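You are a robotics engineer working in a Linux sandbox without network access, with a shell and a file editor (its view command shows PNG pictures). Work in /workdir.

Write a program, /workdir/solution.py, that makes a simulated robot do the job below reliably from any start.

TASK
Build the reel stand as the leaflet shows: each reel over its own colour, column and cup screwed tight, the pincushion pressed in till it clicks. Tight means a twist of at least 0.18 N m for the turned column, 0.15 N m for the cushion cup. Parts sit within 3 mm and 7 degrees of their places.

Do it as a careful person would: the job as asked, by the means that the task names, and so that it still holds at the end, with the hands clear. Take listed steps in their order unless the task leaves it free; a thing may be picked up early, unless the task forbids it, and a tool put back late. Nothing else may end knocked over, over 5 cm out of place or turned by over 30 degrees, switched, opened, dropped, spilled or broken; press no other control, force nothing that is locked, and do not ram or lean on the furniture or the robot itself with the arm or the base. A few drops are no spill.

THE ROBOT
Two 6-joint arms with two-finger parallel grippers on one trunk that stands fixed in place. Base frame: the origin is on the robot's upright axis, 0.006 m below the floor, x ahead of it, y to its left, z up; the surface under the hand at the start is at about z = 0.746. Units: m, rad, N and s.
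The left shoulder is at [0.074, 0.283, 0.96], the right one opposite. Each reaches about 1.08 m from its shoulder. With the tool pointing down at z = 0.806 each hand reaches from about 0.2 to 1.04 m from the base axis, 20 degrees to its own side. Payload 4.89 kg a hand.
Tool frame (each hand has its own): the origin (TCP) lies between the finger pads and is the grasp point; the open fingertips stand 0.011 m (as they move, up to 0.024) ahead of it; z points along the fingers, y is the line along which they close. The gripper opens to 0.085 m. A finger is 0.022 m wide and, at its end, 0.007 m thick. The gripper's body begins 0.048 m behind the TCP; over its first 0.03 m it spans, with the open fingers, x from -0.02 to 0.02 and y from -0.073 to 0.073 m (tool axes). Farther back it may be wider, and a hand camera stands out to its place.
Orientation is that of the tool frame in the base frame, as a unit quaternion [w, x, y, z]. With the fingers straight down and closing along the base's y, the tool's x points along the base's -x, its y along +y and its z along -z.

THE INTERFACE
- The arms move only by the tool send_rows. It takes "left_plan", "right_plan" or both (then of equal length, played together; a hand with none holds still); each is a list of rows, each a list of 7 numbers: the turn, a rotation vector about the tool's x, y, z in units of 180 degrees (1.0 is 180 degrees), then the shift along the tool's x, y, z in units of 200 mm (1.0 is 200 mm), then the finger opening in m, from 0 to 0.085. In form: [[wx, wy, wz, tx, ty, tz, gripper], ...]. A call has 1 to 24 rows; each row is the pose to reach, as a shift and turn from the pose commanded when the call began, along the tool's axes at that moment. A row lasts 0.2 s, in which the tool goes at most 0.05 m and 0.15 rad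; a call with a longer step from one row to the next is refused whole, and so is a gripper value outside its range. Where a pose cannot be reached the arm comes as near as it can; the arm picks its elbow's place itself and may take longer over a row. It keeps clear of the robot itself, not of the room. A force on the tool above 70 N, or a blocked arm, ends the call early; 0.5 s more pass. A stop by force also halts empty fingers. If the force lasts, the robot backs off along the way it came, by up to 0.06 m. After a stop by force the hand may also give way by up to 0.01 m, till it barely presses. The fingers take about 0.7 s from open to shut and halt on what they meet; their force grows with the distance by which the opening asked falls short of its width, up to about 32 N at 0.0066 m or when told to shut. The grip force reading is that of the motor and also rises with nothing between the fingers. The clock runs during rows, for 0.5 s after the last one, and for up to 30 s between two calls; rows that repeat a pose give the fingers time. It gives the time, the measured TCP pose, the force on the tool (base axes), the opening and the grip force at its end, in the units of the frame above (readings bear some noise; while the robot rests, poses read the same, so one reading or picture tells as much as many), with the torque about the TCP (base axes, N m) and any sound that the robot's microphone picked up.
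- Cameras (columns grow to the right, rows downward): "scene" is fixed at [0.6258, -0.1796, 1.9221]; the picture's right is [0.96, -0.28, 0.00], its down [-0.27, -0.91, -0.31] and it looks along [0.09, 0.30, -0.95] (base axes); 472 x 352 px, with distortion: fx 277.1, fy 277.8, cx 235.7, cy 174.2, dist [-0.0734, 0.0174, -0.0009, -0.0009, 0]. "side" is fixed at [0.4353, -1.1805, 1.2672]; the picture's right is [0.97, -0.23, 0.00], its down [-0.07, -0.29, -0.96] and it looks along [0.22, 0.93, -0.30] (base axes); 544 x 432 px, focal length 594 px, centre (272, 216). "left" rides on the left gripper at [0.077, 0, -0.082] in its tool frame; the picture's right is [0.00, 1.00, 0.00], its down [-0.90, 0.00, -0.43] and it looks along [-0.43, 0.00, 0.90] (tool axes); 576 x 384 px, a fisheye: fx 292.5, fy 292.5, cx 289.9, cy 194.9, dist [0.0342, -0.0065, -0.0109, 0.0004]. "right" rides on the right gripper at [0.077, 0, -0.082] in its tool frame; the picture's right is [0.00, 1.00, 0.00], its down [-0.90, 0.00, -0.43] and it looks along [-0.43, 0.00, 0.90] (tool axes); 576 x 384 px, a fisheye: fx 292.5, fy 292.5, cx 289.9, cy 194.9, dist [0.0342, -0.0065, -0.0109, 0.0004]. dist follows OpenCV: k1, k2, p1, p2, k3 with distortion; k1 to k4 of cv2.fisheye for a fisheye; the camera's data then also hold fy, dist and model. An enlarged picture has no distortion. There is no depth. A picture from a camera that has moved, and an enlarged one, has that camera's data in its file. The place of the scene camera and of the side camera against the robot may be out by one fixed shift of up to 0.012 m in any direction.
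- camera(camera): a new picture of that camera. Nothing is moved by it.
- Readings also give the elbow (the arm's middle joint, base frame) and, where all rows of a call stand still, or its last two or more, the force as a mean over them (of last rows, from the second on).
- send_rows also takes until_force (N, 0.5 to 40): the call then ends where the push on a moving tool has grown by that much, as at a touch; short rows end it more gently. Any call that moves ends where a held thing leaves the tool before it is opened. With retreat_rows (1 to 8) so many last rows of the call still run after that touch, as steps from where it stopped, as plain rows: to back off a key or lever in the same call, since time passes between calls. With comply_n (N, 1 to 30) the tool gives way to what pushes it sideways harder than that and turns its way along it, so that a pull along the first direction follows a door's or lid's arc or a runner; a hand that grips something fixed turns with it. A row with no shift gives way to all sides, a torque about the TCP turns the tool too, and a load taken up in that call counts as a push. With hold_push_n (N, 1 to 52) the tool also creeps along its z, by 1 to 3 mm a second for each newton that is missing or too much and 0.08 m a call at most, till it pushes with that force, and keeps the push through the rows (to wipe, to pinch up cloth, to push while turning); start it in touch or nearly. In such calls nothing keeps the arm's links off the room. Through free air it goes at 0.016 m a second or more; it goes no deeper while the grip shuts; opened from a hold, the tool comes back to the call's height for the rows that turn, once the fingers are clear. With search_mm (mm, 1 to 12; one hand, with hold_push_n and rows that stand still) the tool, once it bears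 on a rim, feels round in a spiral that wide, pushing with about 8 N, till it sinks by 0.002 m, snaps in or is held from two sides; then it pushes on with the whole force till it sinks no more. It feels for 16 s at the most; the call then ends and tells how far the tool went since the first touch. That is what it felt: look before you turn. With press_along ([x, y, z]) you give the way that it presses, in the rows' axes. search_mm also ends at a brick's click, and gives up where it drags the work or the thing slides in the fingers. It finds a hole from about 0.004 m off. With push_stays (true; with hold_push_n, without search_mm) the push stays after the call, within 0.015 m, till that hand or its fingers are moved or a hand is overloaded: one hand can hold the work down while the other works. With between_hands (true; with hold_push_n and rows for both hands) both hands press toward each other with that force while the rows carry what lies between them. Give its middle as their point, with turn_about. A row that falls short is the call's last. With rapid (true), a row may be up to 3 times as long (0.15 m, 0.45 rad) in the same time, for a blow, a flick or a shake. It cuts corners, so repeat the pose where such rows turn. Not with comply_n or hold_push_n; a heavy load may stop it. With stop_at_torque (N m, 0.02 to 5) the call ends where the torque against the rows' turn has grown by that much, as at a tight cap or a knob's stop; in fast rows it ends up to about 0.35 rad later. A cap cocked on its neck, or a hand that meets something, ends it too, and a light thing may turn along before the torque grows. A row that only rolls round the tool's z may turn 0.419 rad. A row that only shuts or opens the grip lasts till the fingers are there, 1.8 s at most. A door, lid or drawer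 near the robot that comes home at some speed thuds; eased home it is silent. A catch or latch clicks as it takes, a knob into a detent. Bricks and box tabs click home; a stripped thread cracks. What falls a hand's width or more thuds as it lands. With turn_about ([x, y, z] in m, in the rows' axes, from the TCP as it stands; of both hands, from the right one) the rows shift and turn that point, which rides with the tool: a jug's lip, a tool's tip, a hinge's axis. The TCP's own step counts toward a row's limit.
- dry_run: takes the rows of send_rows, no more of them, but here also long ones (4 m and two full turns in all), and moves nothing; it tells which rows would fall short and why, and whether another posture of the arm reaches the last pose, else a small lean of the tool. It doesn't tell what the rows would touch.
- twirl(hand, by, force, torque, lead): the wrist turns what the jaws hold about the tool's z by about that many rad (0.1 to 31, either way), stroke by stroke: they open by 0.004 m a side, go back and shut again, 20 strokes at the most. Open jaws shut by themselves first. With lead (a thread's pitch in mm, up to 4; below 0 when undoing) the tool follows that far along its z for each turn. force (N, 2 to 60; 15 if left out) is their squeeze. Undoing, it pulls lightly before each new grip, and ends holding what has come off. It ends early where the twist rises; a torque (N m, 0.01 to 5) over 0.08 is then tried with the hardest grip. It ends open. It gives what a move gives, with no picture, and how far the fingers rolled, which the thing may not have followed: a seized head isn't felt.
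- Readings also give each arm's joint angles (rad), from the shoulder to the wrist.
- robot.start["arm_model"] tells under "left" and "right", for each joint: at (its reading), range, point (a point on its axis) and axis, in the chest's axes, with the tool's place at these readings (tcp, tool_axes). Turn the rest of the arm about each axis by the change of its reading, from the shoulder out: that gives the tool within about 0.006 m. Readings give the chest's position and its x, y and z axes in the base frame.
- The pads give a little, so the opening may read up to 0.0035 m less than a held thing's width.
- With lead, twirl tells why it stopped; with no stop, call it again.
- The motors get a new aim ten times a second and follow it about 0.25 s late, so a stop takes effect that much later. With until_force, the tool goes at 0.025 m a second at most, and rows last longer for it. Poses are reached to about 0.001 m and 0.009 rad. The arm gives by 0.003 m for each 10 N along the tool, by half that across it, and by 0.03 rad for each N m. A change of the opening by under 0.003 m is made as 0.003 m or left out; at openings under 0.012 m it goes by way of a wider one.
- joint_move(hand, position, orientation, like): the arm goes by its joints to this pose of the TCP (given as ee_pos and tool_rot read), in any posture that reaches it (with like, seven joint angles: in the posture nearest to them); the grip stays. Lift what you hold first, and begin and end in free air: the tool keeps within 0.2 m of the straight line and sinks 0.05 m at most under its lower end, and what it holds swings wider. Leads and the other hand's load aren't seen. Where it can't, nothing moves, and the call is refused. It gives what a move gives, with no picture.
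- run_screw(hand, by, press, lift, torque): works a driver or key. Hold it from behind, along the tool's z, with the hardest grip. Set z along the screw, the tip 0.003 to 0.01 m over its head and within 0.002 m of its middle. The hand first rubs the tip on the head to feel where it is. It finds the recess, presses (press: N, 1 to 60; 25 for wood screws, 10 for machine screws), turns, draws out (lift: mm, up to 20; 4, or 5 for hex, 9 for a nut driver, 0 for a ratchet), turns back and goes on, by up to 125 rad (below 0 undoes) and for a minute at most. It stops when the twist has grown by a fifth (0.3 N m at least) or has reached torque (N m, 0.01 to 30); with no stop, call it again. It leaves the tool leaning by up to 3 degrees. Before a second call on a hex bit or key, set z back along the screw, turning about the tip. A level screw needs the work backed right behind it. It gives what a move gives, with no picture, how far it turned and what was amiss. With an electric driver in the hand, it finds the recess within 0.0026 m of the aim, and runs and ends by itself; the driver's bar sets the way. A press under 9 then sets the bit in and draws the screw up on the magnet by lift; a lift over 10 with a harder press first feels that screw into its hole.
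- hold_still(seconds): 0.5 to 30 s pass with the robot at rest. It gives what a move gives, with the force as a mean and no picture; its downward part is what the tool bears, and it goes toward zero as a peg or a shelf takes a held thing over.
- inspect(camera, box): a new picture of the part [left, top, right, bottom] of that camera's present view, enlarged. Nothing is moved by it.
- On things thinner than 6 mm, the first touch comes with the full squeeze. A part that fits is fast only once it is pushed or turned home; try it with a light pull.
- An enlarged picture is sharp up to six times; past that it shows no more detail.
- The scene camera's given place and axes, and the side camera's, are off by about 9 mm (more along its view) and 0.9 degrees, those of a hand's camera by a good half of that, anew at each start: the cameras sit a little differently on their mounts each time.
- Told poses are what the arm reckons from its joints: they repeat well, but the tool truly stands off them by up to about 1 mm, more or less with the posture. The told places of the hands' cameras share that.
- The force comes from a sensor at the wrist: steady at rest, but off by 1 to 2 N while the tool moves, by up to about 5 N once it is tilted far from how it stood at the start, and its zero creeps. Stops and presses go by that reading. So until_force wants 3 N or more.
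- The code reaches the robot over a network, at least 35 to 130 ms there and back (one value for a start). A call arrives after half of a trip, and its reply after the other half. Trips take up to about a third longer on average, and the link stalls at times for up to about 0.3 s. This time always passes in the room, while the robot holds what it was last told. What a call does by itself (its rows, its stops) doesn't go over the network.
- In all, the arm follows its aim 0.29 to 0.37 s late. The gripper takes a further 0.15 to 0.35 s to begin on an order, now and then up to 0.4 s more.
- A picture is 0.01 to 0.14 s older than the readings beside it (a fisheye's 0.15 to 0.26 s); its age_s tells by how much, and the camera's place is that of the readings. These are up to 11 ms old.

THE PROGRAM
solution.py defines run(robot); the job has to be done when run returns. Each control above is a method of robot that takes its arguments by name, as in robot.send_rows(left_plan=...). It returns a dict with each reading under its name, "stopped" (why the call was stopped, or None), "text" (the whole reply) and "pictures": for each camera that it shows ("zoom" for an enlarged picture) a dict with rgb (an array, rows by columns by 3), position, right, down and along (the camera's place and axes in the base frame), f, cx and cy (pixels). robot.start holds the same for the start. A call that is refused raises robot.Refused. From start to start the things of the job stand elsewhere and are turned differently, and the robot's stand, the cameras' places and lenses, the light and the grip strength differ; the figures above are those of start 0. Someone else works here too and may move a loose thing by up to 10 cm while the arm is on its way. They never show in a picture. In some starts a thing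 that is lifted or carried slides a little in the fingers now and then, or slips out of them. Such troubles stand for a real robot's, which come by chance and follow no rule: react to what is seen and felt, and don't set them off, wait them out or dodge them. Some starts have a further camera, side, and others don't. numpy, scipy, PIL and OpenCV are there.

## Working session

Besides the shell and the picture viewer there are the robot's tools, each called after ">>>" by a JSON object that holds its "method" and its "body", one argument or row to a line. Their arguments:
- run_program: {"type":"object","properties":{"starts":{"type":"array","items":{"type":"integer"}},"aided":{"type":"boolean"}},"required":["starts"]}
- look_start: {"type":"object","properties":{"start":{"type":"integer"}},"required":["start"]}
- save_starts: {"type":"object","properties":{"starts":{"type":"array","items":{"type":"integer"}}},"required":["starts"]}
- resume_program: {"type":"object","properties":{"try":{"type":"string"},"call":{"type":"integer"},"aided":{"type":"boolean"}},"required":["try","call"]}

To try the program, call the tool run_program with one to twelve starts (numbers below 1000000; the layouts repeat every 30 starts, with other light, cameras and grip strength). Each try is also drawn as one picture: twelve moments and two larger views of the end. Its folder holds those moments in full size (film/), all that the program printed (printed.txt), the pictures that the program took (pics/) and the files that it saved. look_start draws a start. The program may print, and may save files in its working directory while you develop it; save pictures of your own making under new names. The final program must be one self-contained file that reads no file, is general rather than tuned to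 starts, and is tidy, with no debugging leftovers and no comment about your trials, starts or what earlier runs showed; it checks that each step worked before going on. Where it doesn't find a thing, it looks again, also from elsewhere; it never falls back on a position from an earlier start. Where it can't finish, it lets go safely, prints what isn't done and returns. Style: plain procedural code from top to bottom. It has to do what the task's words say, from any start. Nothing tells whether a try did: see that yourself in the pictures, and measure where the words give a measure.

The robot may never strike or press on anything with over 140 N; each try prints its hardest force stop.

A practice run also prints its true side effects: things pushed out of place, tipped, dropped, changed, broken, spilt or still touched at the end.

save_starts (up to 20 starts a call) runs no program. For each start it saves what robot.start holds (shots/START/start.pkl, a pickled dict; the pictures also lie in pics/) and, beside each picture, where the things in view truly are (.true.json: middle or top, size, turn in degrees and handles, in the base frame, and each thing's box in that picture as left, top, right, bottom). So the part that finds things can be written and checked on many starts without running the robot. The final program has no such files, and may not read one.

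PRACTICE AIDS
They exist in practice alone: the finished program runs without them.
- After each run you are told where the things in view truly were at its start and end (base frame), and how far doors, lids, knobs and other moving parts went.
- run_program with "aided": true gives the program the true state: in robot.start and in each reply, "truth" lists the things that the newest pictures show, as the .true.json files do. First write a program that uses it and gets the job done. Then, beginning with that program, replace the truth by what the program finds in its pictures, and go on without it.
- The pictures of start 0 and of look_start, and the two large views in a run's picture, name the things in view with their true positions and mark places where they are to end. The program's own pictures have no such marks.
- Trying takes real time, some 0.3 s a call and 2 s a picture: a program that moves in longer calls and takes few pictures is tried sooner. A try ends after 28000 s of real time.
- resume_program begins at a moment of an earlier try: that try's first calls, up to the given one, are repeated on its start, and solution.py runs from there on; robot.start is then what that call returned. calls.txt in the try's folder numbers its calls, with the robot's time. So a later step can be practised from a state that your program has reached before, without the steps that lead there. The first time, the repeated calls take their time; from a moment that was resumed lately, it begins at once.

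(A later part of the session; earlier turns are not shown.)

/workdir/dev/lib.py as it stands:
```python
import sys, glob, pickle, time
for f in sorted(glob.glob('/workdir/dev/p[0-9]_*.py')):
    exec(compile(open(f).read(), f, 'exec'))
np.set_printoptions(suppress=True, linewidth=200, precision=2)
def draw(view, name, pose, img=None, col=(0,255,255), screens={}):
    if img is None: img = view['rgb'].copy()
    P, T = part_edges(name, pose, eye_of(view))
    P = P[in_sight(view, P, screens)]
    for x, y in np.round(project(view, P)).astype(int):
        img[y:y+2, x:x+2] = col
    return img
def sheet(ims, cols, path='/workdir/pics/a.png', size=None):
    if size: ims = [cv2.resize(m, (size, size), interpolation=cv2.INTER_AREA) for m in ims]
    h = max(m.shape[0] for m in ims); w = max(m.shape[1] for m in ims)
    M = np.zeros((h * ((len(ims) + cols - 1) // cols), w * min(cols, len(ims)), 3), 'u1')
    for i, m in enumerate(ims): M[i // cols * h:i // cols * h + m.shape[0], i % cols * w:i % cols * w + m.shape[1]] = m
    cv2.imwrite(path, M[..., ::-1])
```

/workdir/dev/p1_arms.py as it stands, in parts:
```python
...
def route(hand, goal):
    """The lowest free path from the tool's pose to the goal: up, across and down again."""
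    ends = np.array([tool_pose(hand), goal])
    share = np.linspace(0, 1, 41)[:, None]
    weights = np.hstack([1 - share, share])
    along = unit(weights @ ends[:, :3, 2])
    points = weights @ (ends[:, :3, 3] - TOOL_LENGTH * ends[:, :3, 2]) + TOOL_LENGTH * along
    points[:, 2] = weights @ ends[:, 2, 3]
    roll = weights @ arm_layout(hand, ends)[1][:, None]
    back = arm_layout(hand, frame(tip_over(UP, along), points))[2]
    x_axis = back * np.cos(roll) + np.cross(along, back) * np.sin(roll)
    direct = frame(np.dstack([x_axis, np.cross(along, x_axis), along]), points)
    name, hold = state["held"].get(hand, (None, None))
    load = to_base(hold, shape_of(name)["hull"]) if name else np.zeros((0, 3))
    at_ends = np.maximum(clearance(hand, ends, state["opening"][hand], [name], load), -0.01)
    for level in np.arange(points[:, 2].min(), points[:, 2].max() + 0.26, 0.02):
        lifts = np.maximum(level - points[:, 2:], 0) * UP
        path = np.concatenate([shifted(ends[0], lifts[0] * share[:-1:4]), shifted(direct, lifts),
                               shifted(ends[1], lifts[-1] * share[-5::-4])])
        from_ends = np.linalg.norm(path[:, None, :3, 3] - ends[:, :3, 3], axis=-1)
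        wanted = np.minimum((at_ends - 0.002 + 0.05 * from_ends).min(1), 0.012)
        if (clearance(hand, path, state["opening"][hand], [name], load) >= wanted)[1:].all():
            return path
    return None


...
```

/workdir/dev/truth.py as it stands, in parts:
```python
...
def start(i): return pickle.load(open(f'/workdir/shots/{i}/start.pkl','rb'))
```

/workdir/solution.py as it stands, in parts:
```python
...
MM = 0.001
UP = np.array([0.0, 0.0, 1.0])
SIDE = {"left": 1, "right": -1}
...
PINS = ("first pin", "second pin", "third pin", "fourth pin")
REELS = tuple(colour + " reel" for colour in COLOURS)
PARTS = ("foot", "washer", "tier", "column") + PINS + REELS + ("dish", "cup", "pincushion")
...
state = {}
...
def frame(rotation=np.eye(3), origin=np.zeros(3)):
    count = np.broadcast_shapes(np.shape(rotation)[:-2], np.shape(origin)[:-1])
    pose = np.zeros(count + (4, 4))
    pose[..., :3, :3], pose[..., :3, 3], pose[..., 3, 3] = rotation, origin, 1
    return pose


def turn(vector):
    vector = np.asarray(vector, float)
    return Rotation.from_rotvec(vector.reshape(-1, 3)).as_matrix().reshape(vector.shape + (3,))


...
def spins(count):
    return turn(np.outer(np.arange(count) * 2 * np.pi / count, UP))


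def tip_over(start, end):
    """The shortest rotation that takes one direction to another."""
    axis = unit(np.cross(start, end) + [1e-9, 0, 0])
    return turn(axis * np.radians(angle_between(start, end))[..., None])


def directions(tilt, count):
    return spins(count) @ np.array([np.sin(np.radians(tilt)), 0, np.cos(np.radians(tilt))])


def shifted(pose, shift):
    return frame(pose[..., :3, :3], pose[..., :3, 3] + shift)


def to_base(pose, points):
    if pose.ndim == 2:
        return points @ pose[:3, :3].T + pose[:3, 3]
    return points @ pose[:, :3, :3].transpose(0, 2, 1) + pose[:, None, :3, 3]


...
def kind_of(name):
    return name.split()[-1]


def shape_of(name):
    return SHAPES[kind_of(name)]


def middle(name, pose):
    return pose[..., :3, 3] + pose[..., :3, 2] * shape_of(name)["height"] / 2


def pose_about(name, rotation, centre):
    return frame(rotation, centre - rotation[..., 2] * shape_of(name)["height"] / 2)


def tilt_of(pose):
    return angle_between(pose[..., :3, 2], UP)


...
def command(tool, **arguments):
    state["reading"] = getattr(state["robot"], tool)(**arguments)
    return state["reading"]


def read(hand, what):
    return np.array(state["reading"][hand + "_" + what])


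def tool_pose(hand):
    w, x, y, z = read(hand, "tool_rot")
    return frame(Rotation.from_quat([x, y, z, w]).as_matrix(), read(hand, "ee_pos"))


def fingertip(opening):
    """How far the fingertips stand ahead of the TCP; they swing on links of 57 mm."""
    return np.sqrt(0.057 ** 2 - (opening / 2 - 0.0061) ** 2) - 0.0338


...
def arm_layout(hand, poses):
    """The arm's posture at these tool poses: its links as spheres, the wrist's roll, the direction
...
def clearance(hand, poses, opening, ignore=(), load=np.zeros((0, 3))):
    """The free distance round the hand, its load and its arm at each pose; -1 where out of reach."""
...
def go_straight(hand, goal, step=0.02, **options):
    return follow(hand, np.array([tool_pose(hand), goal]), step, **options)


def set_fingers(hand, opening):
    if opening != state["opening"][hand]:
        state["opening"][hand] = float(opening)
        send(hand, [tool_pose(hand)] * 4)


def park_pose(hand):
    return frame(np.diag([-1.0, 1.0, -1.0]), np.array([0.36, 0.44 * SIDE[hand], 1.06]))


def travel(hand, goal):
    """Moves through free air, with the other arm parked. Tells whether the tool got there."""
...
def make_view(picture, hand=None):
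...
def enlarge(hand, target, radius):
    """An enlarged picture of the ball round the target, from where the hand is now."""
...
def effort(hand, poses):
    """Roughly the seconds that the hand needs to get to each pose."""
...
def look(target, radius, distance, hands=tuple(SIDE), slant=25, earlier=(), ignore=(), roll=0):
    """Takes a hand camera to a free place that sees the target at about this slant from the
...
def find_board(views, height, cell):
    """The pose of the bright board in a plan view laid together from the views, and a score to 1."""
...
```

```bash
cd /workdir && cat > dev/x_proxy.py <<'EOF'


import pickle, time, traceback
np.set_printoptions(suppress=True, linewidth=200, precision=2)
LOG = open('log.txt', 'w')
TRUTH = {}
KEEP = []
def log(*a):
    print('[%d %.0f]' % (Proxy.n, state['reading']['clock']), *a, file=LOG, flush=True)
class Proxy:
    n = 0
    def __init__(s, robot):
        s.r = robot; s.start = robot.start; s.Refused = robot.Refused; s.note(robot.start)
    def note(s, r):
        for k in set(t['name'] for t in r.get('truth') or []):
            TRUTH[k.split()[-1]] = [t for t in r['truth'] if t['name'] == k]
    def __getattr__(s, tool):
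        def call(**a):
            r = getattr(s.r, tool)(**a); Proxy.n += 1; s.note(r)
            opts = {k: v for k, v in a.items() if not k.endswith('_plan')}
            if tool not in ('inspect', 'camera') and (opts or r['stopped'] or 'ound' in r['text']):
                h = a.get('hand') or ('left' if 'left_plan' in a else 'right' if 'right_plan' in a else state['working'])
                extra = ' | '.join(l for l in r['text'].split('\n') if l.strip() and not l.startswith(('left_', 'right_', 'chest', 'clock', 'truth')))
                log('   ', tool, opts, 'p', np.array(r[h + '_ee_pos']) * 1e3, 'F', np.array(r[h + '_wrist_force']), 'T', r[h + '_ft_torque'], 'o', r[h + '_opening'], r[h + '_gripper_force'], 'STOP' * bool(r['stopped']), extra[:700])
            return r
        return call
def true_of(name, pose):
    c = middle(name, pose)
    return min(TRUTH.get(kind_of(name), [dict(centre=[0, 0, 0], tilt=-1)]), key=lambda t: np.linalg.norm(c - t['centre']))
def err(name, pose):
    t = true_of(name, pose)
    return 'err %s tilt %.1f/%s' % (((middle(name, pose) - t['centre']) * 1e3).round(1), tilt_of(pose), t.get('tilt'))
def keep(tag, views, **more):
    KEEP.append(dict(tag=tag, n=Proxy.n, views=[dict(v, blurred={}) for v in views], things=dict(state['things']), truth=dict(TRUTH), camera_error=dict(state['camera_error']), board=state.get('board'), **more))
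def save_state():
    pickle.dump({k: v for k, v in state.items() if k not in ('robot', 'reading')}, open('state%d.pkl' % Proxy.n, 'wb'))
EOF
cat > dev/x_exp.py <<'EOF'

DOWN = np.diag([-1.0, 1.0, -1.0])
GRIPS = {"foot": (7.6, 55, 15), "washer": (33.8, 4.5, 3), "tier": (30, 22, 6), "column": (26.8, 38, 7), "pin": (5.8, 42, 10), "reel": (29, 20, 7), "dish": (55.8, 8, 5), "cup": (41.8, 30, 7), "pincushion": (45, 22, 6)}
FLAT = np.array([.003, .003, .1, .01, .01, .01]); FREE = np.array([.1, .1, .1, .01, .01, .01])
def grip_pose(name, pitch):
    width, height, bite = np.array(GRIPS[kind_of(name)]) * MM
    rotation = turn([0, np.radians(pitch), 0]) @ DOWN
    return frame(rotation, height * UP + rotation[:, 2] * (bite - fingertip(width)))
def best_tool(hand, name, pose, grip, extra=.02):
    tools = pose @ frame(spins(24)) @ grip
    w = GRIPS[kind_of(name)][0] * MM
    free = np.minimum(clearance(hand, tools, min(w + extra, .085), [name]), clearance(hand, tools, w, [name]))
    cost = effort(hand, tools) * .3 + abs(arm_layout(hand, tools)[1]) * .5 - np.minimum(free, .01) * 1000
    i = cost.argmin()
    return cost[i], free[i], tools[i]
def locate(name, hand, spread=3, leeway=FLAT):
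    pose = state['things'][name]; vs = []
    for slant in (35, 20):
        vs.append(look(middle(name, pose), shape_of(name)['size'] + .02, .15 + shape_of(name)['size'], (hand,), slant, vs, [name]))
    pose, q = fit(name, pose, vs, spread * MM, leeway)
    state['things'][name] = pose
    log('locate', name, q, err(name, pose)); keep('locate', vs, name=name, pose=pose)
    return vs
def calibrate(hand):
    pose = state['things']['foot']; vs = []
    for slant, roll in ((40, -1.5), (25, -.01), (40, 1.5), (35, .01)):
        vs.append(look(middle('foot', pose), .085, .22, (hand,), slant, vs, ['foot'], roll))
    pose, q = fit('foot', pose, vs, 8 * MM, FLAT, calibrate=True)
    state['things']['foot'] = pose
    log('calib', hand, q, err('foot', pose), state['camera_error'][hand][:3, 3] * 1e3); keep('calib', vs, name='foot', pose=pose)
def pick(hand, name, tool):
    w = GRIPS[kind_of(name)][0] * MM
    set_fingers(hand, min(w + .02, .085))
    assert travel(hand, shifted(tool, -.05 * tool[:3, 2]))
    go_straight(hand, tool, .01, until_force=8)
    set_fingers(hand, 0); command('hold_still', seconds=.5)
    state['held'][hand] = (name, np.linalg.inv(tool_pose(hand)) @ state['things'].pop(name))
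    go_straight(hand, shifted(tool_pose(hand), .04 * UP), .015)
    check_hold(hand)
def check_hold(hand):
    command('hold_still', seconds=.5)
    name, hold = state['held'][hand]; tool = tool_pose(hand); pose = tool @ hold
    v = enlarge(hand, middle(name, pose), shape_of(name)['size'] + .012)
    pose, q = fit(name, pose, [v], 2 * MM, [.01, .1, .01, .002, .001, .002], tool[:3, :3])
    new = np.linalg.inv(tool) @ pose
    log('hold', name, q, err(name, pose), 'moved', (middle(name, new) - middle(name, hold)) * 1e3, 'mid', middle(name, new) * 1e3, 'axis', np.degrees(new[:2, 2])); keep('hold', [v], name=name, pose=pose)
    state['held'][hand] = (name, new)
def bring(hand, goal, above, extra=.012):
    name, hold = state['held'][hand]
    c, free, tool = best_tool(hand, name, goal, np.linalg.inv(hold), extra); log('place free', free)
    assert travel(hand, shifted(tool, (above + .006) * UP))
    check_hold(hand); hold = state['held'][hand][1]
    now = tool_pose(hand) @ hold
    goal = frame(tip_over(now[:3, 2], goal[:3, 2]) @ now[:3, :3], goal[:3, 3])
    tool = goal @ np.linalg.inv(hold)
    go_straight(hand, shifted(tool, (above + .003) * UP))
    go_straight(hand, shifted(tool, -.003 * UP), .003, until_force=8)
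    log('lowered to', (tool_pose(hand) - tool)[:3, 3] * 1e3)
def release(hand, extra=.012):
    name, hold = state['held'].pop(hand)
    state['things'][name] = tool_pose(hand) @ hold
    set_fingers(hand, GRIPS[kind_of(name)][0] * MM + extra); command('hold_still', seconds=.5)
    t = tool_pose(hand); go_straight(hand, shifted(t, -.06 * t[:3, 2]))
def from_truth(name, k=0):
    t = TRUTH[kind_of(name)][k]
    return pose_about(name, turn(np.radians(t['yaw']) * UP), np.array(t['centre']))
def begin(robot, saved=None):
    robot = Proxy(robot)
    state.update(robot=robot, reading=robot.start, things={}, held={}, camera_error={h: np.eye(4) for h in SIDE}, working=None, opening={h: .085 for h in SIDE})
    if saved: state.update(pickle.loads(saved))
    else: state['lens'] = {h: make_view(robot.start['pictures'][h], h) for h in SIDE}
    return robot
def run(robot):
    try: experiment(robot)
    except Exception: print(traceback.format_exc()[-700:])
    pickle.dump(KEEP, open('keep.pkl', 'wb'))
EOF
cat > /tmp/e1.py <<'EOF'
def experiment(robot):
    robot = begin(robot)
    for h in SIDE:
        state['working'] = None
        travel(h, park_pose(h))
    robot.camera(camera='scene')
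    b = TRUTH['board'][0]
    state['board'] = frame(turn(np.radians((b['yaw'] + 180) % 180 - 90) * UP), np.r_[b['centre'][:2], b['foot_top_z'][0] + .01])
    T = state['things']
    for n in PARTS:
        T[n] = from_truth(n, PINS.index(n) if n in PINS else REELS.index(n) if n in REELS else 0)
    c = middle('column', T['column']); T['column'] = pose_about('column', turn([1.57, 0, 0]), c)
    calibrate('right'); calibrate('left'); save_state()
    h = 'left'
    for n, z in (('washer', 22), ('tier', 31)):
        locate(n, h)
        pick(h, n, best_tool(h, n, T[n], grip_pose(n, 0))[2])
        bring(h, shifted(T['foot'], z * MM * UP), (71 - z) * MM); release(h)
        locate(n, h); save_state()
    n = 'column'
    v = look(c, .07, .22, (h,), 10, (), [n])
    T[n] = max((fit(n, pose_about(n, tip_over(UP, d), c), [v], 3 * MM, [.01, .01, .3, .002, .002, .001]) for d in directions(91, 24)), key=lambda f: f[1][0])[0]
    locate(n, h, leeway=FREE)
    spot = frame(origin=to_base(state['board'], np.array([.02, .12, 0])))
    ch = []
    for pitch in (-55, -45, -35, 35, 45, 55):
        a = best_tool(h, n, T[n], grip_pose(n, pitch)); b = best_tool(h, n, spot, grip_pose(n, pitch))
        log(pitch, a[:2], b[:2]); ch.append((a[0] + b[0], pitch, a[2]))
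    pick(h, n, min(ch)[2])
    bring(h, spot, .005); release(h); locate(n, h); save_state()
    pick(h, n, best_tool(h, n, T[n], grip_pose(n, 0))[2])
    bring(h, shifted(T['foot'], 59 * MM * UP), 12 * MM); save_state()
    command('twirl', hand=h, by=3, force=15, lead=1.25)
    enlarge(h, tool_pose(h)[:3, 3], .08); log({k: TRUTH[k] for k in ('column', 'foot', 'tier')})
    command('twirl', hand=h, by=6, force=15, lead=1.25)
    enlarge(h, tool_pose(h)[:3, 3], .08); log({k: TRUTH[k] for k in ('column', 'foot', 'tier')})
EOF
cat dev/p[0-9]_*.py dev/x_proxy.py dev/x_exp.py /tmp/e1.py > solution.py; python3 -c "import solution"
```

```text
(no output)
```

>>> {"method": "run_program", "body": {
  "starts": [8],
  "aided": true
}}

```text
start 8: the program ran to its end; ended at 6 s after 3 calls; force stops 0; side effects: none; picture: runs/009_start8/film.png
truly, at the start (base frame, m): iron foot middle [0.395, -0.003, 0.79], turned -100.0 degrees; brass washer middle [0.37, 0.217, 0.749], turned 48.0 degrees; reel tier middle [0.603, 0.389, 0.769], turned -126.0 degrees; button dish middle [0.408, 0.305, 0.761], turned -164.0 degrees; reel pin middle [0.547, -0.158, 0.783], turned -93.0 degrees; cotton reel middle [0.454, -0.41, 0.772], turned -55.0 degrees; reel pin middle [0.597, -0.161, 0.783], turned -93.0 degrees; cotton reel middle [0.372, -0.229, 0.772], turned -72.0 degrees; reel pin middle [0.544, -0.208, 0.783], turned -93.0 degrees; cotton reel middle [0.394, -0.297, 0.772], turned 78.0 degrees; reel pin middle [0.594, -0.21, 0.783], turned -93.0 degrees; cotton reel middle [0.554, -0.311, 0.772], turned 24.0 degrees; turned column middle [0.482, 0.161, 0.768], turned 154.0 degrees; cushion cup middle [0.424, 0.447, 0.763], turned 13.0 degrees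; velvet pincushion middle [0.522, -0.442, 0.762], turned -88.0 degrees; yellow long-sleeved top middle [0.762, -0.191, 0.774], its own corners (two of the hem, then the upper outer ends) [[0.723, -0.269, 0.746], [0.688, -0.126, 0.748], [0.761, -0.095, 0.755], [0.782, -0.189, 0.748]], the middle of its top edge [0.803, -0.166, 0.769], 17% lying open
truly, at the end (base frame, m): iron foot middle [0.395, -0.003, 0.79], turned -100.0 degrees; brass washer middle [0.37, 0.217, 0.749], turned 48.0 degrees; reel tier middle [0.603, 0.389, 0.769], turned -126.0 degrees; button dish middle [0.408, 0.305, 0.761], turned -164.0 degrees; reel pin middle [0.547, -0.158, 0.783], turned -93.0 degrees; cotton reel middle [0.454, -0.41, 0.772], turned -55.0 degrees; reel pin middle [0.597, -0.161, 0.783], turned -93.0 degrees; cotton reel middle [0.372, -0.229, 0.772], turned -72.0 degrees; reel pin middle [0.544, -0.208, 0.783], turned -93.0 degrees; cotton reel middle [0.394, -0.297, 0.772], turned 78.0 degrees; reel pin middle [0.594, -0.21, 0.783], turned -93.0 degrees; cotton reel middle [0.554, -0.311, 0.772], turned 24.0 degrees; turned column middle [0.482, 0.161, 0.768], turned 154.0 degrees; cushion cup middle [0.424, 0.447, 0.763], turned 13.0 degrees; velvet pincushion middle [0.522, -0.442, 0.762], turned -88.0 degrees
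Traceback (most recent call last):
  File "solution.py", line 746, in run
    try: experiment(robot)
         ~~~~~~~~~~^^^^^^^
  File "solution.py", line 755, in experiment
    b = TRUTH['board'][0]
        ~~~~~^^^^^^^^^
KeyError: 'board'
```

```bash
cd /workdir && python3 - <<'EOF'
s=open('/tmp/e1.py').read()
a=s.index("    robot.camera"); b=s.index("    T = state")
s=s[:a]+"    state['board'] = find_board([make_view(robot.camera(camera='scene')['pictures']['scene'])], TRUTH['foot'][0]['foot_top_z'][0], .005)[1]\n"+s[b:]
open('/tmp/e1.py','w').write(s)
EOF
cat dev/p[0-9]_*.py dev/x_proxy.py dev/x_exp.py /tmp/e1.py > solution.py; python3 -c "import solution"
```

```text
(no output)
```

>>> {"method": "run_program", "body": {
  "starts": [8],
  "aided": true
}}

```text
start 8: the program ran to its end; ended at 162 s after 91 calls; force stops 1, the hardest at 78 N; side effects: none; picture: runs/010_start8/film.png
truly, at the start (base frame, m): iron foot middle [0.395, -0.003, 0.79], turned -100.0 degrees; brass washer middle [0.37, 0.217, 0.749], turned 48.0 degrees; reel tier middle [0.603, 0.389, 0.769], turned -126.0 degrees; button dish middle [0.408, 0.305, 0.761], turned -164.0 degrees; reel pin middle [0.547, -0.158, 0.783], turned -93.0 degrees; cotton reel middle [0.454, -0.41, 0.772], turned -55.0 degrees; reel pin middle [0.597, -0.161, 0.783], turned -93.0 degrees; cotton reel middle [0.372, -0.229, 0.772], turned -72.0 degrees; reel pin middle [0.544, -0.208, 0.783], turned -93.0 degrees; cotton reel middle [0.394, -0.297, 0.772], turned 78.0 degrees; reel pin middle [0.594, -0.21, 0.783], turned -93.0 degrees; cotton reel middle [0.554, -0.311, 0.772], turned 24.0 degrees; turned column middle [0.482, 0.161, 0.768], turned 154.0 degrees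; cushion cup middle [0.424, 0.447, 0.763], turned 13.0 degrees; velvet pincushion middle [0.522, -0.442, 0.762], turned -88.0 degrees; yellow long-sleeved top middle [0.762, -0.191, 0.774], its own corners (two of the hem, then the upper outer ends) [[0.723, -0.269, 0.746], [0.688, -0.126, 0.748], [0.761, -0.095, 0.755], [0.782, -0.189, 0.748]], the middle of its top edge [0.803, -0.166, 0.769], 17% lying open
truly, at the end (base frame, m): iron foot middle [0.395, -0.003, 0.79], turned -100.0 degrees; brass washer middle [0.37, 0.217, 0.749], turned 46.0 degrees; reel tier middle [0.395, -0.003, 0.791], turned 168.0 degrees; button dish middle [0.408, 0.304, 0.761], turned -164.0 degrees; reel pin middle [0.547, -0.158, 0.783], turned -93.0 degrees; cotton reel middle [0.454, -0.41, 0.772], turned -55.0 degrees; reel pin middle [0.597, -0.161, 0.783], turned -93.0 degrees; cotton reel middle [0.372, -0.229, 0.772], turned -72.0 degrees; reel pin middle [0.544, -0.208, 0.783], turned -93.0 degrees; cotton reel middle [0.394, -0.297, 0.772], turned 78.0 degrees; reel pin middle [0.594, -0.211, 0.783], turned -93.0 degrees; cotton reel middle [0.554, -0.312, 0.772], turned 24.0 degrees; turned column middle [0.556, 0.107, 0.795], turned -24.0 degrees; cushion cup middle [0.424, 0.447, 0.763], turned 13.0 degrees; velvet pincushion middle [0.522, -0.442, 0.762], turned -88.0 degrees; grey work board middle [0.511, -0.001, 0.756], turned -93.0 degrees
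02, .15 + shape_of(name)['size'], (hand,), slant, vs, [name]))
              ~~~~^^^^^^^^^^^^^^^^^^^^^^^^^^^^^^^^^^^^^^^^^^^^^^^^^^^^^^^^^^^^^^^^^^^^^^^^^^^^^^^^^^^^^^^^^^^^^^^^^^^^^^^^^^^^
  File "solution.py", line 526, in look
    price += np.maximum(42 - angle_between(toward_eye, unit(eye_of(view) - target)), 0) / 2
                                                            ~~~~~~^^^^^^
  File "solution.py", line 454, in eye_of
    return camera_pose(view)[:3, 3]
           ~~~~~~~~~~~^^^^^^
  File "solution.py", line 450, in camera_pose
    return view["told"] @ state["camera_error"].get(view["hand"], np.eye(4))
           ~~~~^^^^^^^^
TypeError: 'NoneType' object is not subscriptable
```

```bash
cd /workdir && cut -c1-330 runs/010_start8/log.txt
```

```text
[11 21] calib right [0.62 0.75 0.71 0.57] err [ 0.3 -0.5 -0.3] tilt 0.0/0 [-0.23 -0.68 -8.46]
[21 44] calib left [0.73 0.76 0.56 0.58] err [ 0.4 -0.5  0.8] tilt 0.1/0 [-2.49 -4.02 -1.47]
[25 51] locate washer [0.92 0.88] err [0.6 0.4 0.1] tilt 0.0/0
[28 56]     send_rows {'until_force': 8} p [371.5 217.1 775. ] F [-0.2 -0.5  0.1] T [0.07, -0.01, 0.0] o 0.0542 0.0 STOP left joints allow a turn about the tool's z of: [2.967, -2.967] | stopped in row 7 (left hand): the force on the tool changed by as much as was asked; the commanded pose now lies on the row's line, as far alon
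[29 59]     send_rows {} p [371.9 217.  777.8] F [-1.2 -0.6  3.1] T [0.09, -0.03, 0.0] o 0.0 20.8 STOP left joints allow a turn about the tool's z of: [2.967, -2.967] | stops so far: 1, the hardest at 78 N | stopped in row 1 (left hand): the force on the tool passed its limit at 78 N (the readings are from after the stop); the c
[30 60]     hold_still {'seconds': 0.5} p [371.9 217.  777.8] F [-1.1 -0.6  3.7] T [0.08, 0.0, 0.0] o 0.0 22.1  stops so far: 1, the hardest at 78 N
[32 64]     hold_still {'seconds': 0.5} p [371.6 217.1 816.6] F [ 0.3 -0.4 -0.4] T [0.07, 0.05, -0.01] o 0.0 21.9  stops so far: 1, the hardest at 78 N
[33 65] hold washer [0.2] err [-0.2  0.6 38.7] tilt 0.3/0 moved [ 0.51 -0.08  0.23] mid [ 1.94  0.18 28.9 ] axis [ 0.13 -0.32]
[33 65] place free 0.010999999582767487
[35 68]     hold_still {'seconds': 0.5} p [396.6  -4.5 866.5] F [-0.1 -0.5  0.2] T [0.07, -0.01, 0.01] o 0.0 22.4  stops so far: 1, the hardest at 78 N
[36 69] hold washer [0.17] err [  25.5 -220.5   88.8] tilt 0.9/0 moved [-0.37 -0.02 -0.16] mid [ 1.56  0.16 28.74] axis [ 0.78 -0.32]
[38 70]     send_rows {'until_force': 8} p [397.1  -5.  850.3] F [ 0.5 -0.8  1.3] T [0.05, 0.07, -0.02] o 0.0 22.0 STOP left joints allow a turn about the tool's z of: [2.967, -2.967] | stops so far: 1, the hardest at 78 N | stopped in row 8 (left hand): the force on the tool changed by as much as was asked; the commanded pose n
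[38 73] lowered to [ 0.18 -0.26 39.75]
[40 75]     hold_still {'seconds': 0.5} p [397.1  -5.  850.4] F [ 0.3 -0.4  0. ] T [0.07, 0.06, -0.01] o 0.046 0.0  stops so far: 1, the hardest at 78 N
[45 83] locate washer [0.19 0.16] err [  25.8 -221.3   74.4] tilt 0.2/0
[49 89] locate tier [0.46 0.55] err [ 0.6 -0.3 -0.2] tilt 0.2/0
[52 93]     send_rows {'until_force': 8} p [603.6 388.4 793.7] F [-0.2 -0.2  0.2] T [0.03, -0.03, 0.0] o 0.0499 0.2  left joints allow a turn about the tool's z of: [2.967, -2.967] | stops so far: 1, the hardest at 78 N
[54 99]     hold_still {'seconds': 0.5} p [603.5 388.5 792.8] F [ 0.2 -0.6  0.4] T [0.04, 0.01, -0.04] o 0.03 29.8  stops so far: 1, the hardest at 78 N
[56 102]     hold_still {'seconds': 0.5} p [602.7 388.4 833.1] F [ 0.3 -0.2 -2.1] T [0.04, 0.05, -0.02] o 0.03 30.2  stops so far: 1, the hardest at 78 N
[57 103] hold tier [0.6] err [ 0.8  0.5 -0.3] tilt 0.2/0 moved [-0.03 -0.06  0.38] mid [-0.24  0.11 24.35] axis [0.4  0.07]
[57 103] place free -0.001999999986961484
[59 107]     hold_still {'seconds': 0.5} p [395.2  -2.9 870.7] F [ 0.  -0.4 -1.8] T [0.06, 0.01, -0.02] o 0.03 29.7  stops so far: 1, the hardest at 78 N
[60 108] hold tier [0.57] err [0.5 0.3 0.2] tilt 0.4/0 moved [0.25 0.15 0.15] mid [ 0.01  0.26 24.5 ] axis [0.41 0.02]
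[62 110]     send_rows {'until_force': 8} p [395.3  -4.  821.8] F [-0.3 -0.3 -1.4] T [0.05, -0.03, 0.0] o 0.03 29.5  left joints allow a turn about the tool's z of: [2.618, -3.316] | stops so far: 1, the hardest at 78 N
[62 114] lowered to [ 0.01 -0.21 -3.03]
[64 116]     hold_still {'seconds': 0.5} p [395.3  -3.9 821.8] F [ 0.  -0.4  0. ] T [0.06, 0.0, -0.01] o 0.0425 0.1  stops so far: 1, the hardest at 78 N
[69 125] locate tier [0.25 0.28] err [ 0.5 -1.6  4.5] tilt 0.3/0
[75 134] locate column [0.77 0.72] err [-0.2  0.2 -0.1] tilt 91.5/91
[75 134] -55 (np.float64(13.603248436035228), np.float64(-0.010835923332219886)) (np.float64(-9.391614435445364), np.float64(0.011096426114012639))
[75 134] -45 (np.float64(8.211872565427736), np.float64(-0.005417616799219869)) (np.float64(-9.452950130258104), np.float64(0.025479184719828626))
[75 134] -35 (np.float64(8.746447802391357), np.float64(-0.0059526334431553845)) (np.float64(-9.513692926084824), np.float64(0.026152959130435523))
[75 134] 35 (np.float64(8.149315405545094), np.float64(-0.007415055781844305)) (np.float64(-9.638596442932785), np.float64(0.026152959130435523))
[75 134] 45 (np.float64(0.3329254459643556), np.float64(0.00037934517472554307)) (np.float64(-9.592302033598596), np.float64(0.025479184719828626))
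[75 134] 55 (np.float64(-0.34745108888413634), np.float64(0.0009993874369703117)) (np.float64(-9.549052159142917), np.float64(0.025170656698683732))
[78 138]     send_rows {'until_force': 8} p [475.  161.4 780.6] F [-0.8  0.1  1.8] T [0.07, 0.02, 0.04] o 0.0472 0.1  left joints allow a turn about the tool's z of: [2.793, -3.142] | stops so far: 1, the hardest at 78 N
[80 144]     hold_still {'seconds': 0.5} p [475.  161.7 781. ] F [-0.5  0.9  2.9] T [0.11, -0.02, 0.05] o 0.0265 29.8  stops so far: 1, the hardest at 78 N
[82 147]     hold_still {'seconds': 0.5} p [474.6 161.6 820.1] F [-0.4 -0.6  0.3] T [0.12, -0.03, 0.09] o 0.0265 30.1  stops so far: 1, the hardest at 78 N
[83 148] hold column [0.86] err [ 0.1 -0.4  0.1] tilt 91.1/91 moved [-0.37  0.72  0.17] mid [ 1.97  0.16 14.67] axis [46.79 -0.23]
[83 148] place free 0.020642539119183963
[85 152]     hold_still {'seconds': 0.5} p [567.6 104.6 813.3] F [ 0.8 -1.1 -2.6] T [0.14, 0.34, -0.19] o 0.0265 29.7  stops so far: 1, the hardest at 78 N
[86 153] hold column [0.8] err [-0.8  0.2  0.3] tilt 0.4/0 moved [-0.16  0.19 -0.15] mid [ 1.81  0.35 14.53] axis [46.82 -0.19]
[88 155]     send_rows {'until_force': 8} p [568.1 103.5 801.7] F [ 0.8 -1.2 -1.8] T [0.13, 0.38, -0.17] o 0.0265 29.4 STOP left joints allow a turn about the tool's z of: [2.967, -2.967] | stops so far: 1, the hardest at 78 N | stopped in row 7 (left hand): the force on the tool changed by as much as was asked; the commanded po
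[88 157] lowered to [ 0.28 -0.54 -0.2 ]
[90 159]     hold_still {'seconds': 0.5} p [568.1 103.5 801.7] F [ 0.9 -0.9 -2.3] T [0.13, 0.37, -0.15] o 0.0382 0.1  stops so far: 1, the hardest at 78 N
```

View /workdir/runs/010_start8/film.png

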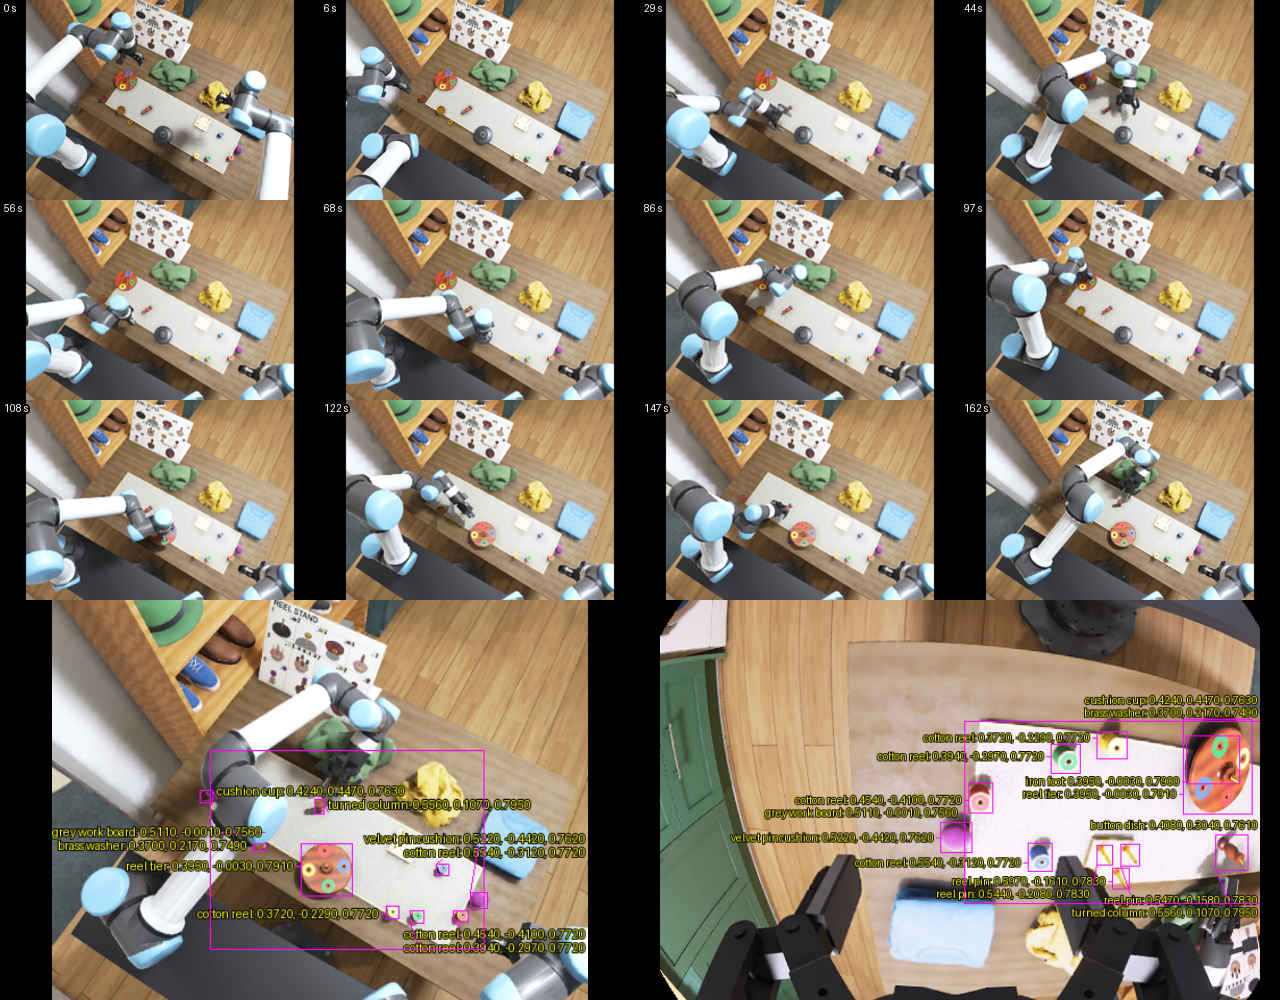

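```bash
cd /workdir && tail -3 runs/010_start8/calls.txt | cut -c1-300; grep -m1 'stopped in row 7' runs/010_start8/log.txt | cut -c200-900; cat > dev/fake.py <<'EOF'
class Fake:
    class Refused(Exception): pass
    def __init__(s, poses):
        s.poses = dict(poses); s.open = {h: .085 for h in SIDE}; s.t = 0; s.n = 0; s.start = s.reply()
    def reply(s):
        r = dict(stopped=None, text='', clock=s.t)
        for h, p in s.poses.items():
            r[h + '_ee_pos'] = p[:3, 3]; r[h + '_tool_rot'] = np.roll(Rotation.from_matrix(p[:3, :3]).as_quat(), 1); r[h + '_opening'] = s.open[h]
        return r
    def send_rows(s, **a):
        for h in SIDE:
            if h + '_plan' in a:
                row = np.array(a[h + '_plan'][-1]); s.t += .2 * len(a[h + '_plan']) + .5; s.n += 1
                s.poses[h] = s.poses[h] @ frame(turn(row[:3] * np.pi), row[3:6] * .2); s.open[h] = row[6]
        return s.reply()
    def inspect(s, camera, box):
        L = state['lens'][camera]; T = s.poses[camera] @ np.linalg.inv(L['tool']) @ L['told']
        return dict(pictures=dict(zoom=dict(rgb=np.zeros((576, 576, 3), 'u1'), position=T[:3, 3], right=T[:3, 0], down=T[:3, 1], along=T[:3, 2], f=500, cx=288, cy=288)))
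EOF
cat > /tmp/t2.py <<'EOF'
exec(open('/workdir/dev/lib.py').read()); exec(open('/workdir/dev/fake.py').read())
K=pickle.load(open('/workdir/runs/010_start8/keep.pkl','rb'))
state.update(pickle.load(open('/workdir/runs/010_start8/state69.pkl','rb')))
k=K[-1]; tool=k['views'][0]['tool']; tool=shifted(tool,-.0116*UP); tool=shifted(tool,-.06*tool[:3,2])
state['things']=dict(k['things'],column=shifted(k['pose'],-.0116*UP)); state['opening']['left']=.0388
r=Fake(dict(left=tool,right=park_pose('right'))); state.update(robot=r,reading=r.start)
print(tool, arm_layout('left',tool[None])[1::2], clearance('left',tool[None],.0388))
v=look(middle('column',state['things']['column']),.06,.19,('left',),35,[],['column']); print(v is None, r.n, tool_pose('left'))
EOF
python3 /tmp/t2.py
```

```text
89 158.7 s send_rows
90 159.8 s hold_still
91 161.8 s send_rows
ow 7 (left hand): the force on the tool changed by as much as was asked; the commanded pose now lies on the row's line, as far along as the tool got
[[-0.56  0.26 -0.79  0.61]
 [ 0.16  0.97  0.21  0.09]
 [ 0.81 -0.01 -0.58  0.84]
 [ 0.    0.    0.    1.  ]] (array([-0.02]), array([0.03])) [-0.02]
True 0 [[-0.56  0.26 -0.79  0.61]
 [ 0.16  0.97  0.21  0.09]
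 [ 0.81 -0.01 -0.58  0.84]
 [ 0.    0.    0.    1.  ]]
```

```bash
cd /workdir && python3 - <<'EOF'
s=open('/tmp/e1.py').read()
a=s.index("    state['board'] ="); b=s.index("    T = state")
s=s[:a]+"    robot.camera(camera='scene'); state['board'] = frame(turn(np.radians(-3) * UP), np.array([.511, -.001, .7548]))\n"+s[b:]
s=s.replace("np.array([.02, .12, 0])","np.array([-.03, .16, 0])")
open('/tmp/e1.py','w').write(s)
s=open('dev/p1_arms.py').read()
s=s.replace("[name], load), -0.01)","[name], load), -0.1)")
open('dev/p1_arms.py','w').write(s)
s=open('dev/x_proxy.py').read()
s=s.replace("'clock', 'truth')))","'clock', 'truth', 'left joints', 'right joints', 'stops so far'))).replace('; the commanded pose now lies on the row\\'s line, as far along as the tool got', '').replace('the force on the tool changed by as much as was asked', 'touch')")
open('dev/x_proxy.py','w').write(s)
EOF
cat dev/p[0-9]_*.py dev/x_proxy.py dev/x_exp.py /tmp/e1.py > solution.py; python3 -c "import solution"
```

```text
(no output)
```

>>> {"method": "run_program", "body": {
  "starts": [8],
  "aided": true
}}

```text
start 8: the program ran to its end; ended at 237 s after 112 calls; force stops 0; side effects: none; picture: runs/011_start8/film.png
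truly, at the start (base frame, m): iron foot middle [0.395, -0.003, 0.79], turned -100.0 degrees; brass washer middle [0.37, 0.217, 0.749], turned 48.0 degrees; reel tier middle [0.603, 0.389, 0.769], turned -126.0 degrees; button dish middle [0.408, 0.305, 0.761], turned -164.0 degrees; reel pin middle [0.547, -0.158, 0.783], turned -93.0 degrees; cotton reel middle [0.454, -0.41, 0.772], turned -55.0 degrees; reel pin middle [0.597, -0.161, 0.783], turned -93.0 degrees; cotton reel middle [0.372, -0.229, 0.772], turned -72.0 degrees; reel pin middle [0.544, -0.208, 0.783], turned -93.0 degrees; cotton reel middle [0.394, -0.297, 0.772], turned 78.0 degrees; reel pin middle [0.594, -0.21, 0.783], turned -93.0 degrees; cotton reel middle [0.554, -0.311, 0.772], turned 24.0 degrees; turned column middle [0.482, 0.161, 0.768], turned 154.0 degrees; cushion cup middle [0.424, 0.447, 0.763], turned 13.0 degrees; velvet pincushion middle [0.522, -0.442, 0.762], turned -88.0 degrees; yellow long-sleeved top middle [0.762, -0.191, 0.774], its own corners (two of the hem, then the upper outer ends) [[0.723, -0.269, 0.746], [0.688, -0.126, 0.748], [0.761, -0.095, 0.755], [0.782, -0.189, 0.748]], the middle of its top edge [0.803, -0.166, 0.769], 17% lying open
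truly, at the end (base frame, m): iron foot middle [0.395, -0.003, 0.79], turned -100.0 degrees; brass washer middle [0.395, -0.004, 0.781], turned 20.0 degrees; reel tier middle [0.395, -0.003, 0.8], turned -174.0 degrees; button dish middle [0.408, 0.305, 0.761], turned -164.0 degrees; reel pin middle [0.547, -0.158, 0.783], turned -93.0 degrees; cotton reel middle [0.454, -0.41, 0.772], turned -55.0 degrees; reel pin middle [0.597, -0.161, 0.783], turned -93.0 degrees; cotton reel middle [0.372, -0.229, 0.772], turned -72.0 degrees; reel pin middle [0.544, -0.208, 0.783], turned -93.0 degrees; cotton reel middle [0.394, -0.297, 0.772], turned 78.0 degrees; reel pin middle [0.594, -0.21, 0.783], turned -93.0 degrees; cotton reel middle [0.554, -0.311, 0.772], turned 24.0 degrees; turned column middle [0.395, -0.003, 0.855], turned 164.0 degrees; cushion cup middle [0.424, 0.447, 0.763], turned 13.0 degrees; velvet pincushion middle [0.522, -0.442, 0.762], turned -88.0 degrees; grey work board middle [0.511, -0.001, 0.756], turned -93.0 degrees
```

```bash
cd /workdir && cut -c1-900 runs/011_start8/log.txt | grep -v hold_still
```

```text
[11 20] calib right [0.61 0.76 0.71 0.57] err [ 0.4 -0.5 -0.2] tilt 0.0/0 [-0.19 -0.69 -8.53]
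[21 42] calib left [0.73 0.76 0.56 0.59] err [ 0.4 -0.4  0.6] tilt 0.1/0 [-2.48 -3.98 -1.37]
[25 49] locate washer [0.84 0.89] err [ 0.8  0.5 -0. ] tilt 0.0/0
[28 53]     send_rows {'until_force': 8} p [370.8 217.3 767.5] F [ 0.2 -0.7  0.4] T [0.1, 0.03, 0.0] o 0.0542 0.1  
[33 63] hold washer [0.92] err [ 0.1  0.4 -0.6] tilt 0.0/0 moved [ 0.3  -0.03  0.1 ] mid [ 0.4   0.31 19.44] axis [ 0.03 -0.21]
[33 63] place free 0.0017499999031424522
[36 67] hold washer [0.88] err [ 0.3  0.4 -0.8] tilt 0.3/0 moved [0.03 0.07 0.24] mid [ 0.43  0.39 19.68] axis [ 0.03 -0.21]
[38 69]     send_rows {'until_force': 8} p [395.7  -4.1 800.6] F [ 0.2 -0.6  0.3] T [0.08, 0.04, 0.0] o 0.0339 29.2 STOP stopped in row 21 (left hand): touch
[38 74] lowered to [ 0.05 -0.19 -0.73]
[45 84] locate washer [0.83 0.83] err [ 0.5 -0.   0.3] tilt 0.5/0
[49 90] locate tier [0.49 0.45] err [ 0.5 -0.  -0.1] tilt 0.2/0
[52 95]     send_rows {'until_force': 8} p [603.4 389.2 793.3] F [-0.1 -0.3  0.7] T [0.05, -0.01, 0.0] o 0.0499 0.2  
[57 105] hold tier [0.59] err [ 0.8  0.2 -0.6] tilt 0.2/0 moved [-0.17  0.57  0.31] mid [-0.18  0.25 24.79] axis [0.26 0.22]
[57 105] place free 0.010999999582767487
[60 110] hold tier [0.57] err [-0.   0.3 -0.6] tilt 0.3/0 moved [ 0.53 -0.05 -0.03] mid [ 0.35  0.2  24.77] axis [0.17 0.27]
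[62 111]     send_rows {'until_force': 8} p [395.8  -3.7 824.1] F [-1.   0.9  5.3] T [0.05, 0.07, -0.02] o 0.0296 29.3  
[62 116] lowered to [ 0.18  0.19 -0.81]
[69 126] locate tier [0.51 0.52] err [ 0.2 -0.8 -0.4] tilt 0.2/0
[75 135] locate column [0.83 0.83] err [ 0.3 -0.7 -0.5] tilt 91.1/91
[75 135] -55 (np.float64(13.847339468582637), np.float64(-0.011086560672251165)) (np.float64(-9.553017752791469), np.float64(0.02109642611401264))
[75 135] -45 (np.float64(8.464271663221282), np.float64(-0.005706601241172669)) (np.float64(-9.626488125006755), np.float64(0.025479184719828626))
[75 135] -35 (np.float64(8.999211207725505), np.float64(-0.00625490227372588)) (np.float64(-9.698411257397675), np.float64(0.026152959130435523))
[75 135] 35 (np.float64(7.19358850238539), np.float64(-0.006697772729298824)) (np.float64(-9.601581714089082), np.float64(0.026152959130435523))
[75 135] 45 (np.float64(0.37349479586043355), np.float64(0.00013816861677956626)) (np.float64(-9.528229046633562), np.float64(0.025479184719828626))
[75 135] 55 (np.float64(-0.32140566183927244), np.float64(0.0007729290225272913)) (np.float64(-9.45390982111634), np.float64(0.025170656698683732))
[78 139]     send_rows {'until_force': 8} p [475.8 163.2 780.5] F [-1.1 -0.4  2.1] T [0.14, 0.0, 0.1] o 0.0468 0.1  
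[83 149] hold column [0.85] err [0.5 0.  0.6] tilt 91.0/91 moved [-0.79  0.2  -0.14] mid [ 1.71  0.29 14.79] axis [46.72 -0.  ]
[83 149] place free 0.02523874332301906
[86 154] hold column [0.78] err [-0.2  0.1 -0.5] tilt 0.1/0 moved [-0.29 -0.31 -0.17] mid [ 1.42 -0.02 14.62] axis [46.7  -0.03]
[88 156]     send_rows {'until_force': 8} p [501.9 157.1 801.6] F [ 0.8 -1.1 -2.3] T [0.14, 0.35, -0.18] o 0.0269 29.2 STOP stopped in row 7 (left hand): touch
[88 158] lowered to [ 0.17  0.04 -0.51]
[95 167] locate column [0.79 0.77] err [0.3 0.4 0.1] tilt 0.1/0
[98 172]     send_rows {'until_force': 8} p [490.2 159.8 809.1] F [ 0.2 -0.3  0.5] T [0.05, 0.02, 0.0] o 0.0476 0.0  
[103 181] hold column [0.85] err [-0.2  0.6 -0.7] tilt 0.3/0 moved [ 0.2  -0.22  0.96] mid [ 0.25  0.39 15.09] axis [ 0.28 -0.02]
[103 181] place free 0.023818719774484635
[106 185] hold column [0.8] err [-0.   0.6  0.2] tilt 0.3/1 moved [-0.13  0.14 -0.25] mid [ 0.12  0.53 14.84] axis [ 0.26 -0.04]
[108 186]     send_rows {'until_force': 8} p [395.1  -3.4 871.8] F [ 0.4 -0.4  0.7] T [0.04, 0.03, -0.01] o 0.0269 30.0 STOP stopped in row 7 (left hand): touch
[108 188] lowered to [-0.06  0.52  2.81]
[109 188]     twirl {'hand': 'left', 'by': 3, 'force': 15, 'lead': 1.25} p [394.9  -3.8 871.4] F [ 0.1 -0.4  0.3] T [0.07, 0.01, 0.0] o 0.0406 0.0  fingers rolled: 3.002 | strokes: 3
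[110 206] {'column': [{'name': 'turned column', 'centre': [0.395, -0.003, 0.857], 'size': [0.028, 0.028, 0.08], 'yaw': 148.0, 'tilt': 0, 'foot_top_z': [0.817, 0.897]}], 'foot': [{'name': 'iron foot', 'centre': [0.395, -0.003, 0.79], 'size': [0.112, 0.112, 0.071], 'yaw': -100.0, 'tilt': 0, 'foot_top_z': [0.755, 0.826]}], 'tier': [{'name': 'reel tier', 'centre': [0.395, -0.003, 0.8], 'size': [0.151, 0.151, 0.028], 'yaw': -174.0, 'tilt': 0, 'foot_top_z': [0.786, 0.814]}]}
[111 206]     twirl {'hand': 'left', 'by': 6, 'force': 15, 'lead': 1.25} p [394.9  -3.1 870.8] F [ 0.3 -0.6  0.1] T [0.08, 0.03, -0.01] o 0.0398 0.0  fingers rolled: 6.004 | strokes: 4
[112 236] {'column': [{'name': 'turned column', 'centre': [0.395, -0.003, 0.855], 'size': [0.028, 0.028, 0.08], 'yaw': 164.0, 'tilt': 0, 'foot_top_z': [0.815, 0.895]}], 'foot': [{'name': 'iron foot', 'centre': [0.395, -0.003, 0.79], 'size': [0.112, 0.112, 0.071], 'yaw': -100.0, 'tilt': 0, 'foot_top_z': [0.755, 0.826]}], 'tier': [{'name': 'reel tier', 'centre': [0.395, -0.003, 0.8], 'size': [0.151, 0.151, 0.028], 'yaw': -174.0, 'tilt': 0, 'foot_top_z': [0.786, 0.814]}]}
```

```bash
cd /workdir && cat > dev/embed.py <<'EOF'
import sys, pickle, zlib, base64, numpy as np
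s = pickle.load(open(sys.argv[1], 'rb'))
for h in s['lens']: s['lens'][h].update(rgb=np.zeros_like(s['lens'][h]['rgb']), blurred={})
print('import zlib, base64\nSAVED = zlib.decompress(base64.b64decode(%r))' % base64.b64encode(zlib.compress(pickle.dumps(s))))
EOF
cat > /tmp/e2.py <<'EOF'
def peek(h, *names):
    v = enlarge(h, tool_pose(h)[:3, 3] - .04 * UP, .08); keep('peek', [v])
    log({k: [(t['centre'], t['yaw'], t['tilt']) for t in TRUTH[k]] for k in names})
def experiment(robot):
    robot = begin(robot, SAVED); h = 'left'; T = state['things']
    for tq in (.1, .25, .25, .4):
        command('twirl', hand=h, by=12, force=15, lead=2, torque=tq)
        peek(h, 'column', 'foot', 'tier')
    state['opening'][h] = .04; release(h); T['column'] = shifted(T['foot'], .059 * UP)
    locate('tier', h); locate('column', h); save_state()
    n = 'dish'; locate(n, h)
    pick(h, n, best_tool(h, n, T[n], grip_pose(n, 0))[2])
    bring(h, shifted(T['column'], 66 * MM * UP), 14 * MM); release(h); locate(n, h)
    n = 'cup'; locate(n, h)
    pick(h, n, best_tool(h, n, T[n], grip_pose(n, 0))[2])
    bring(h, shifted(T['column'], 71 * MM * UP), 9 * MM); save_state()
    peek(h, 'cup', 'dish', 'column', 'foot')
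    for tq in (.07, .07, .22):
        command('twirl', hand=h, by=8, force=15, lead=2, torque=tq)
        peek(h, 'cup', 'dish', 'column', 'foot')
    state['opening'][h] = .055; release(h); T['cup'] = shifted(T['column'], .071 * UP); locate(n, h); save_state()
EOF
python3 dev/embed.py runs/011_start8/state108.pkl > /tmp/saved.py; cat dev/p[0-9]_*.py dev/x_proxy.py dev/x_exp.py /tmp/saved.py /tmp/e2.py > solution.py; python3 -c "import solution"
```

```text
(no output)
```

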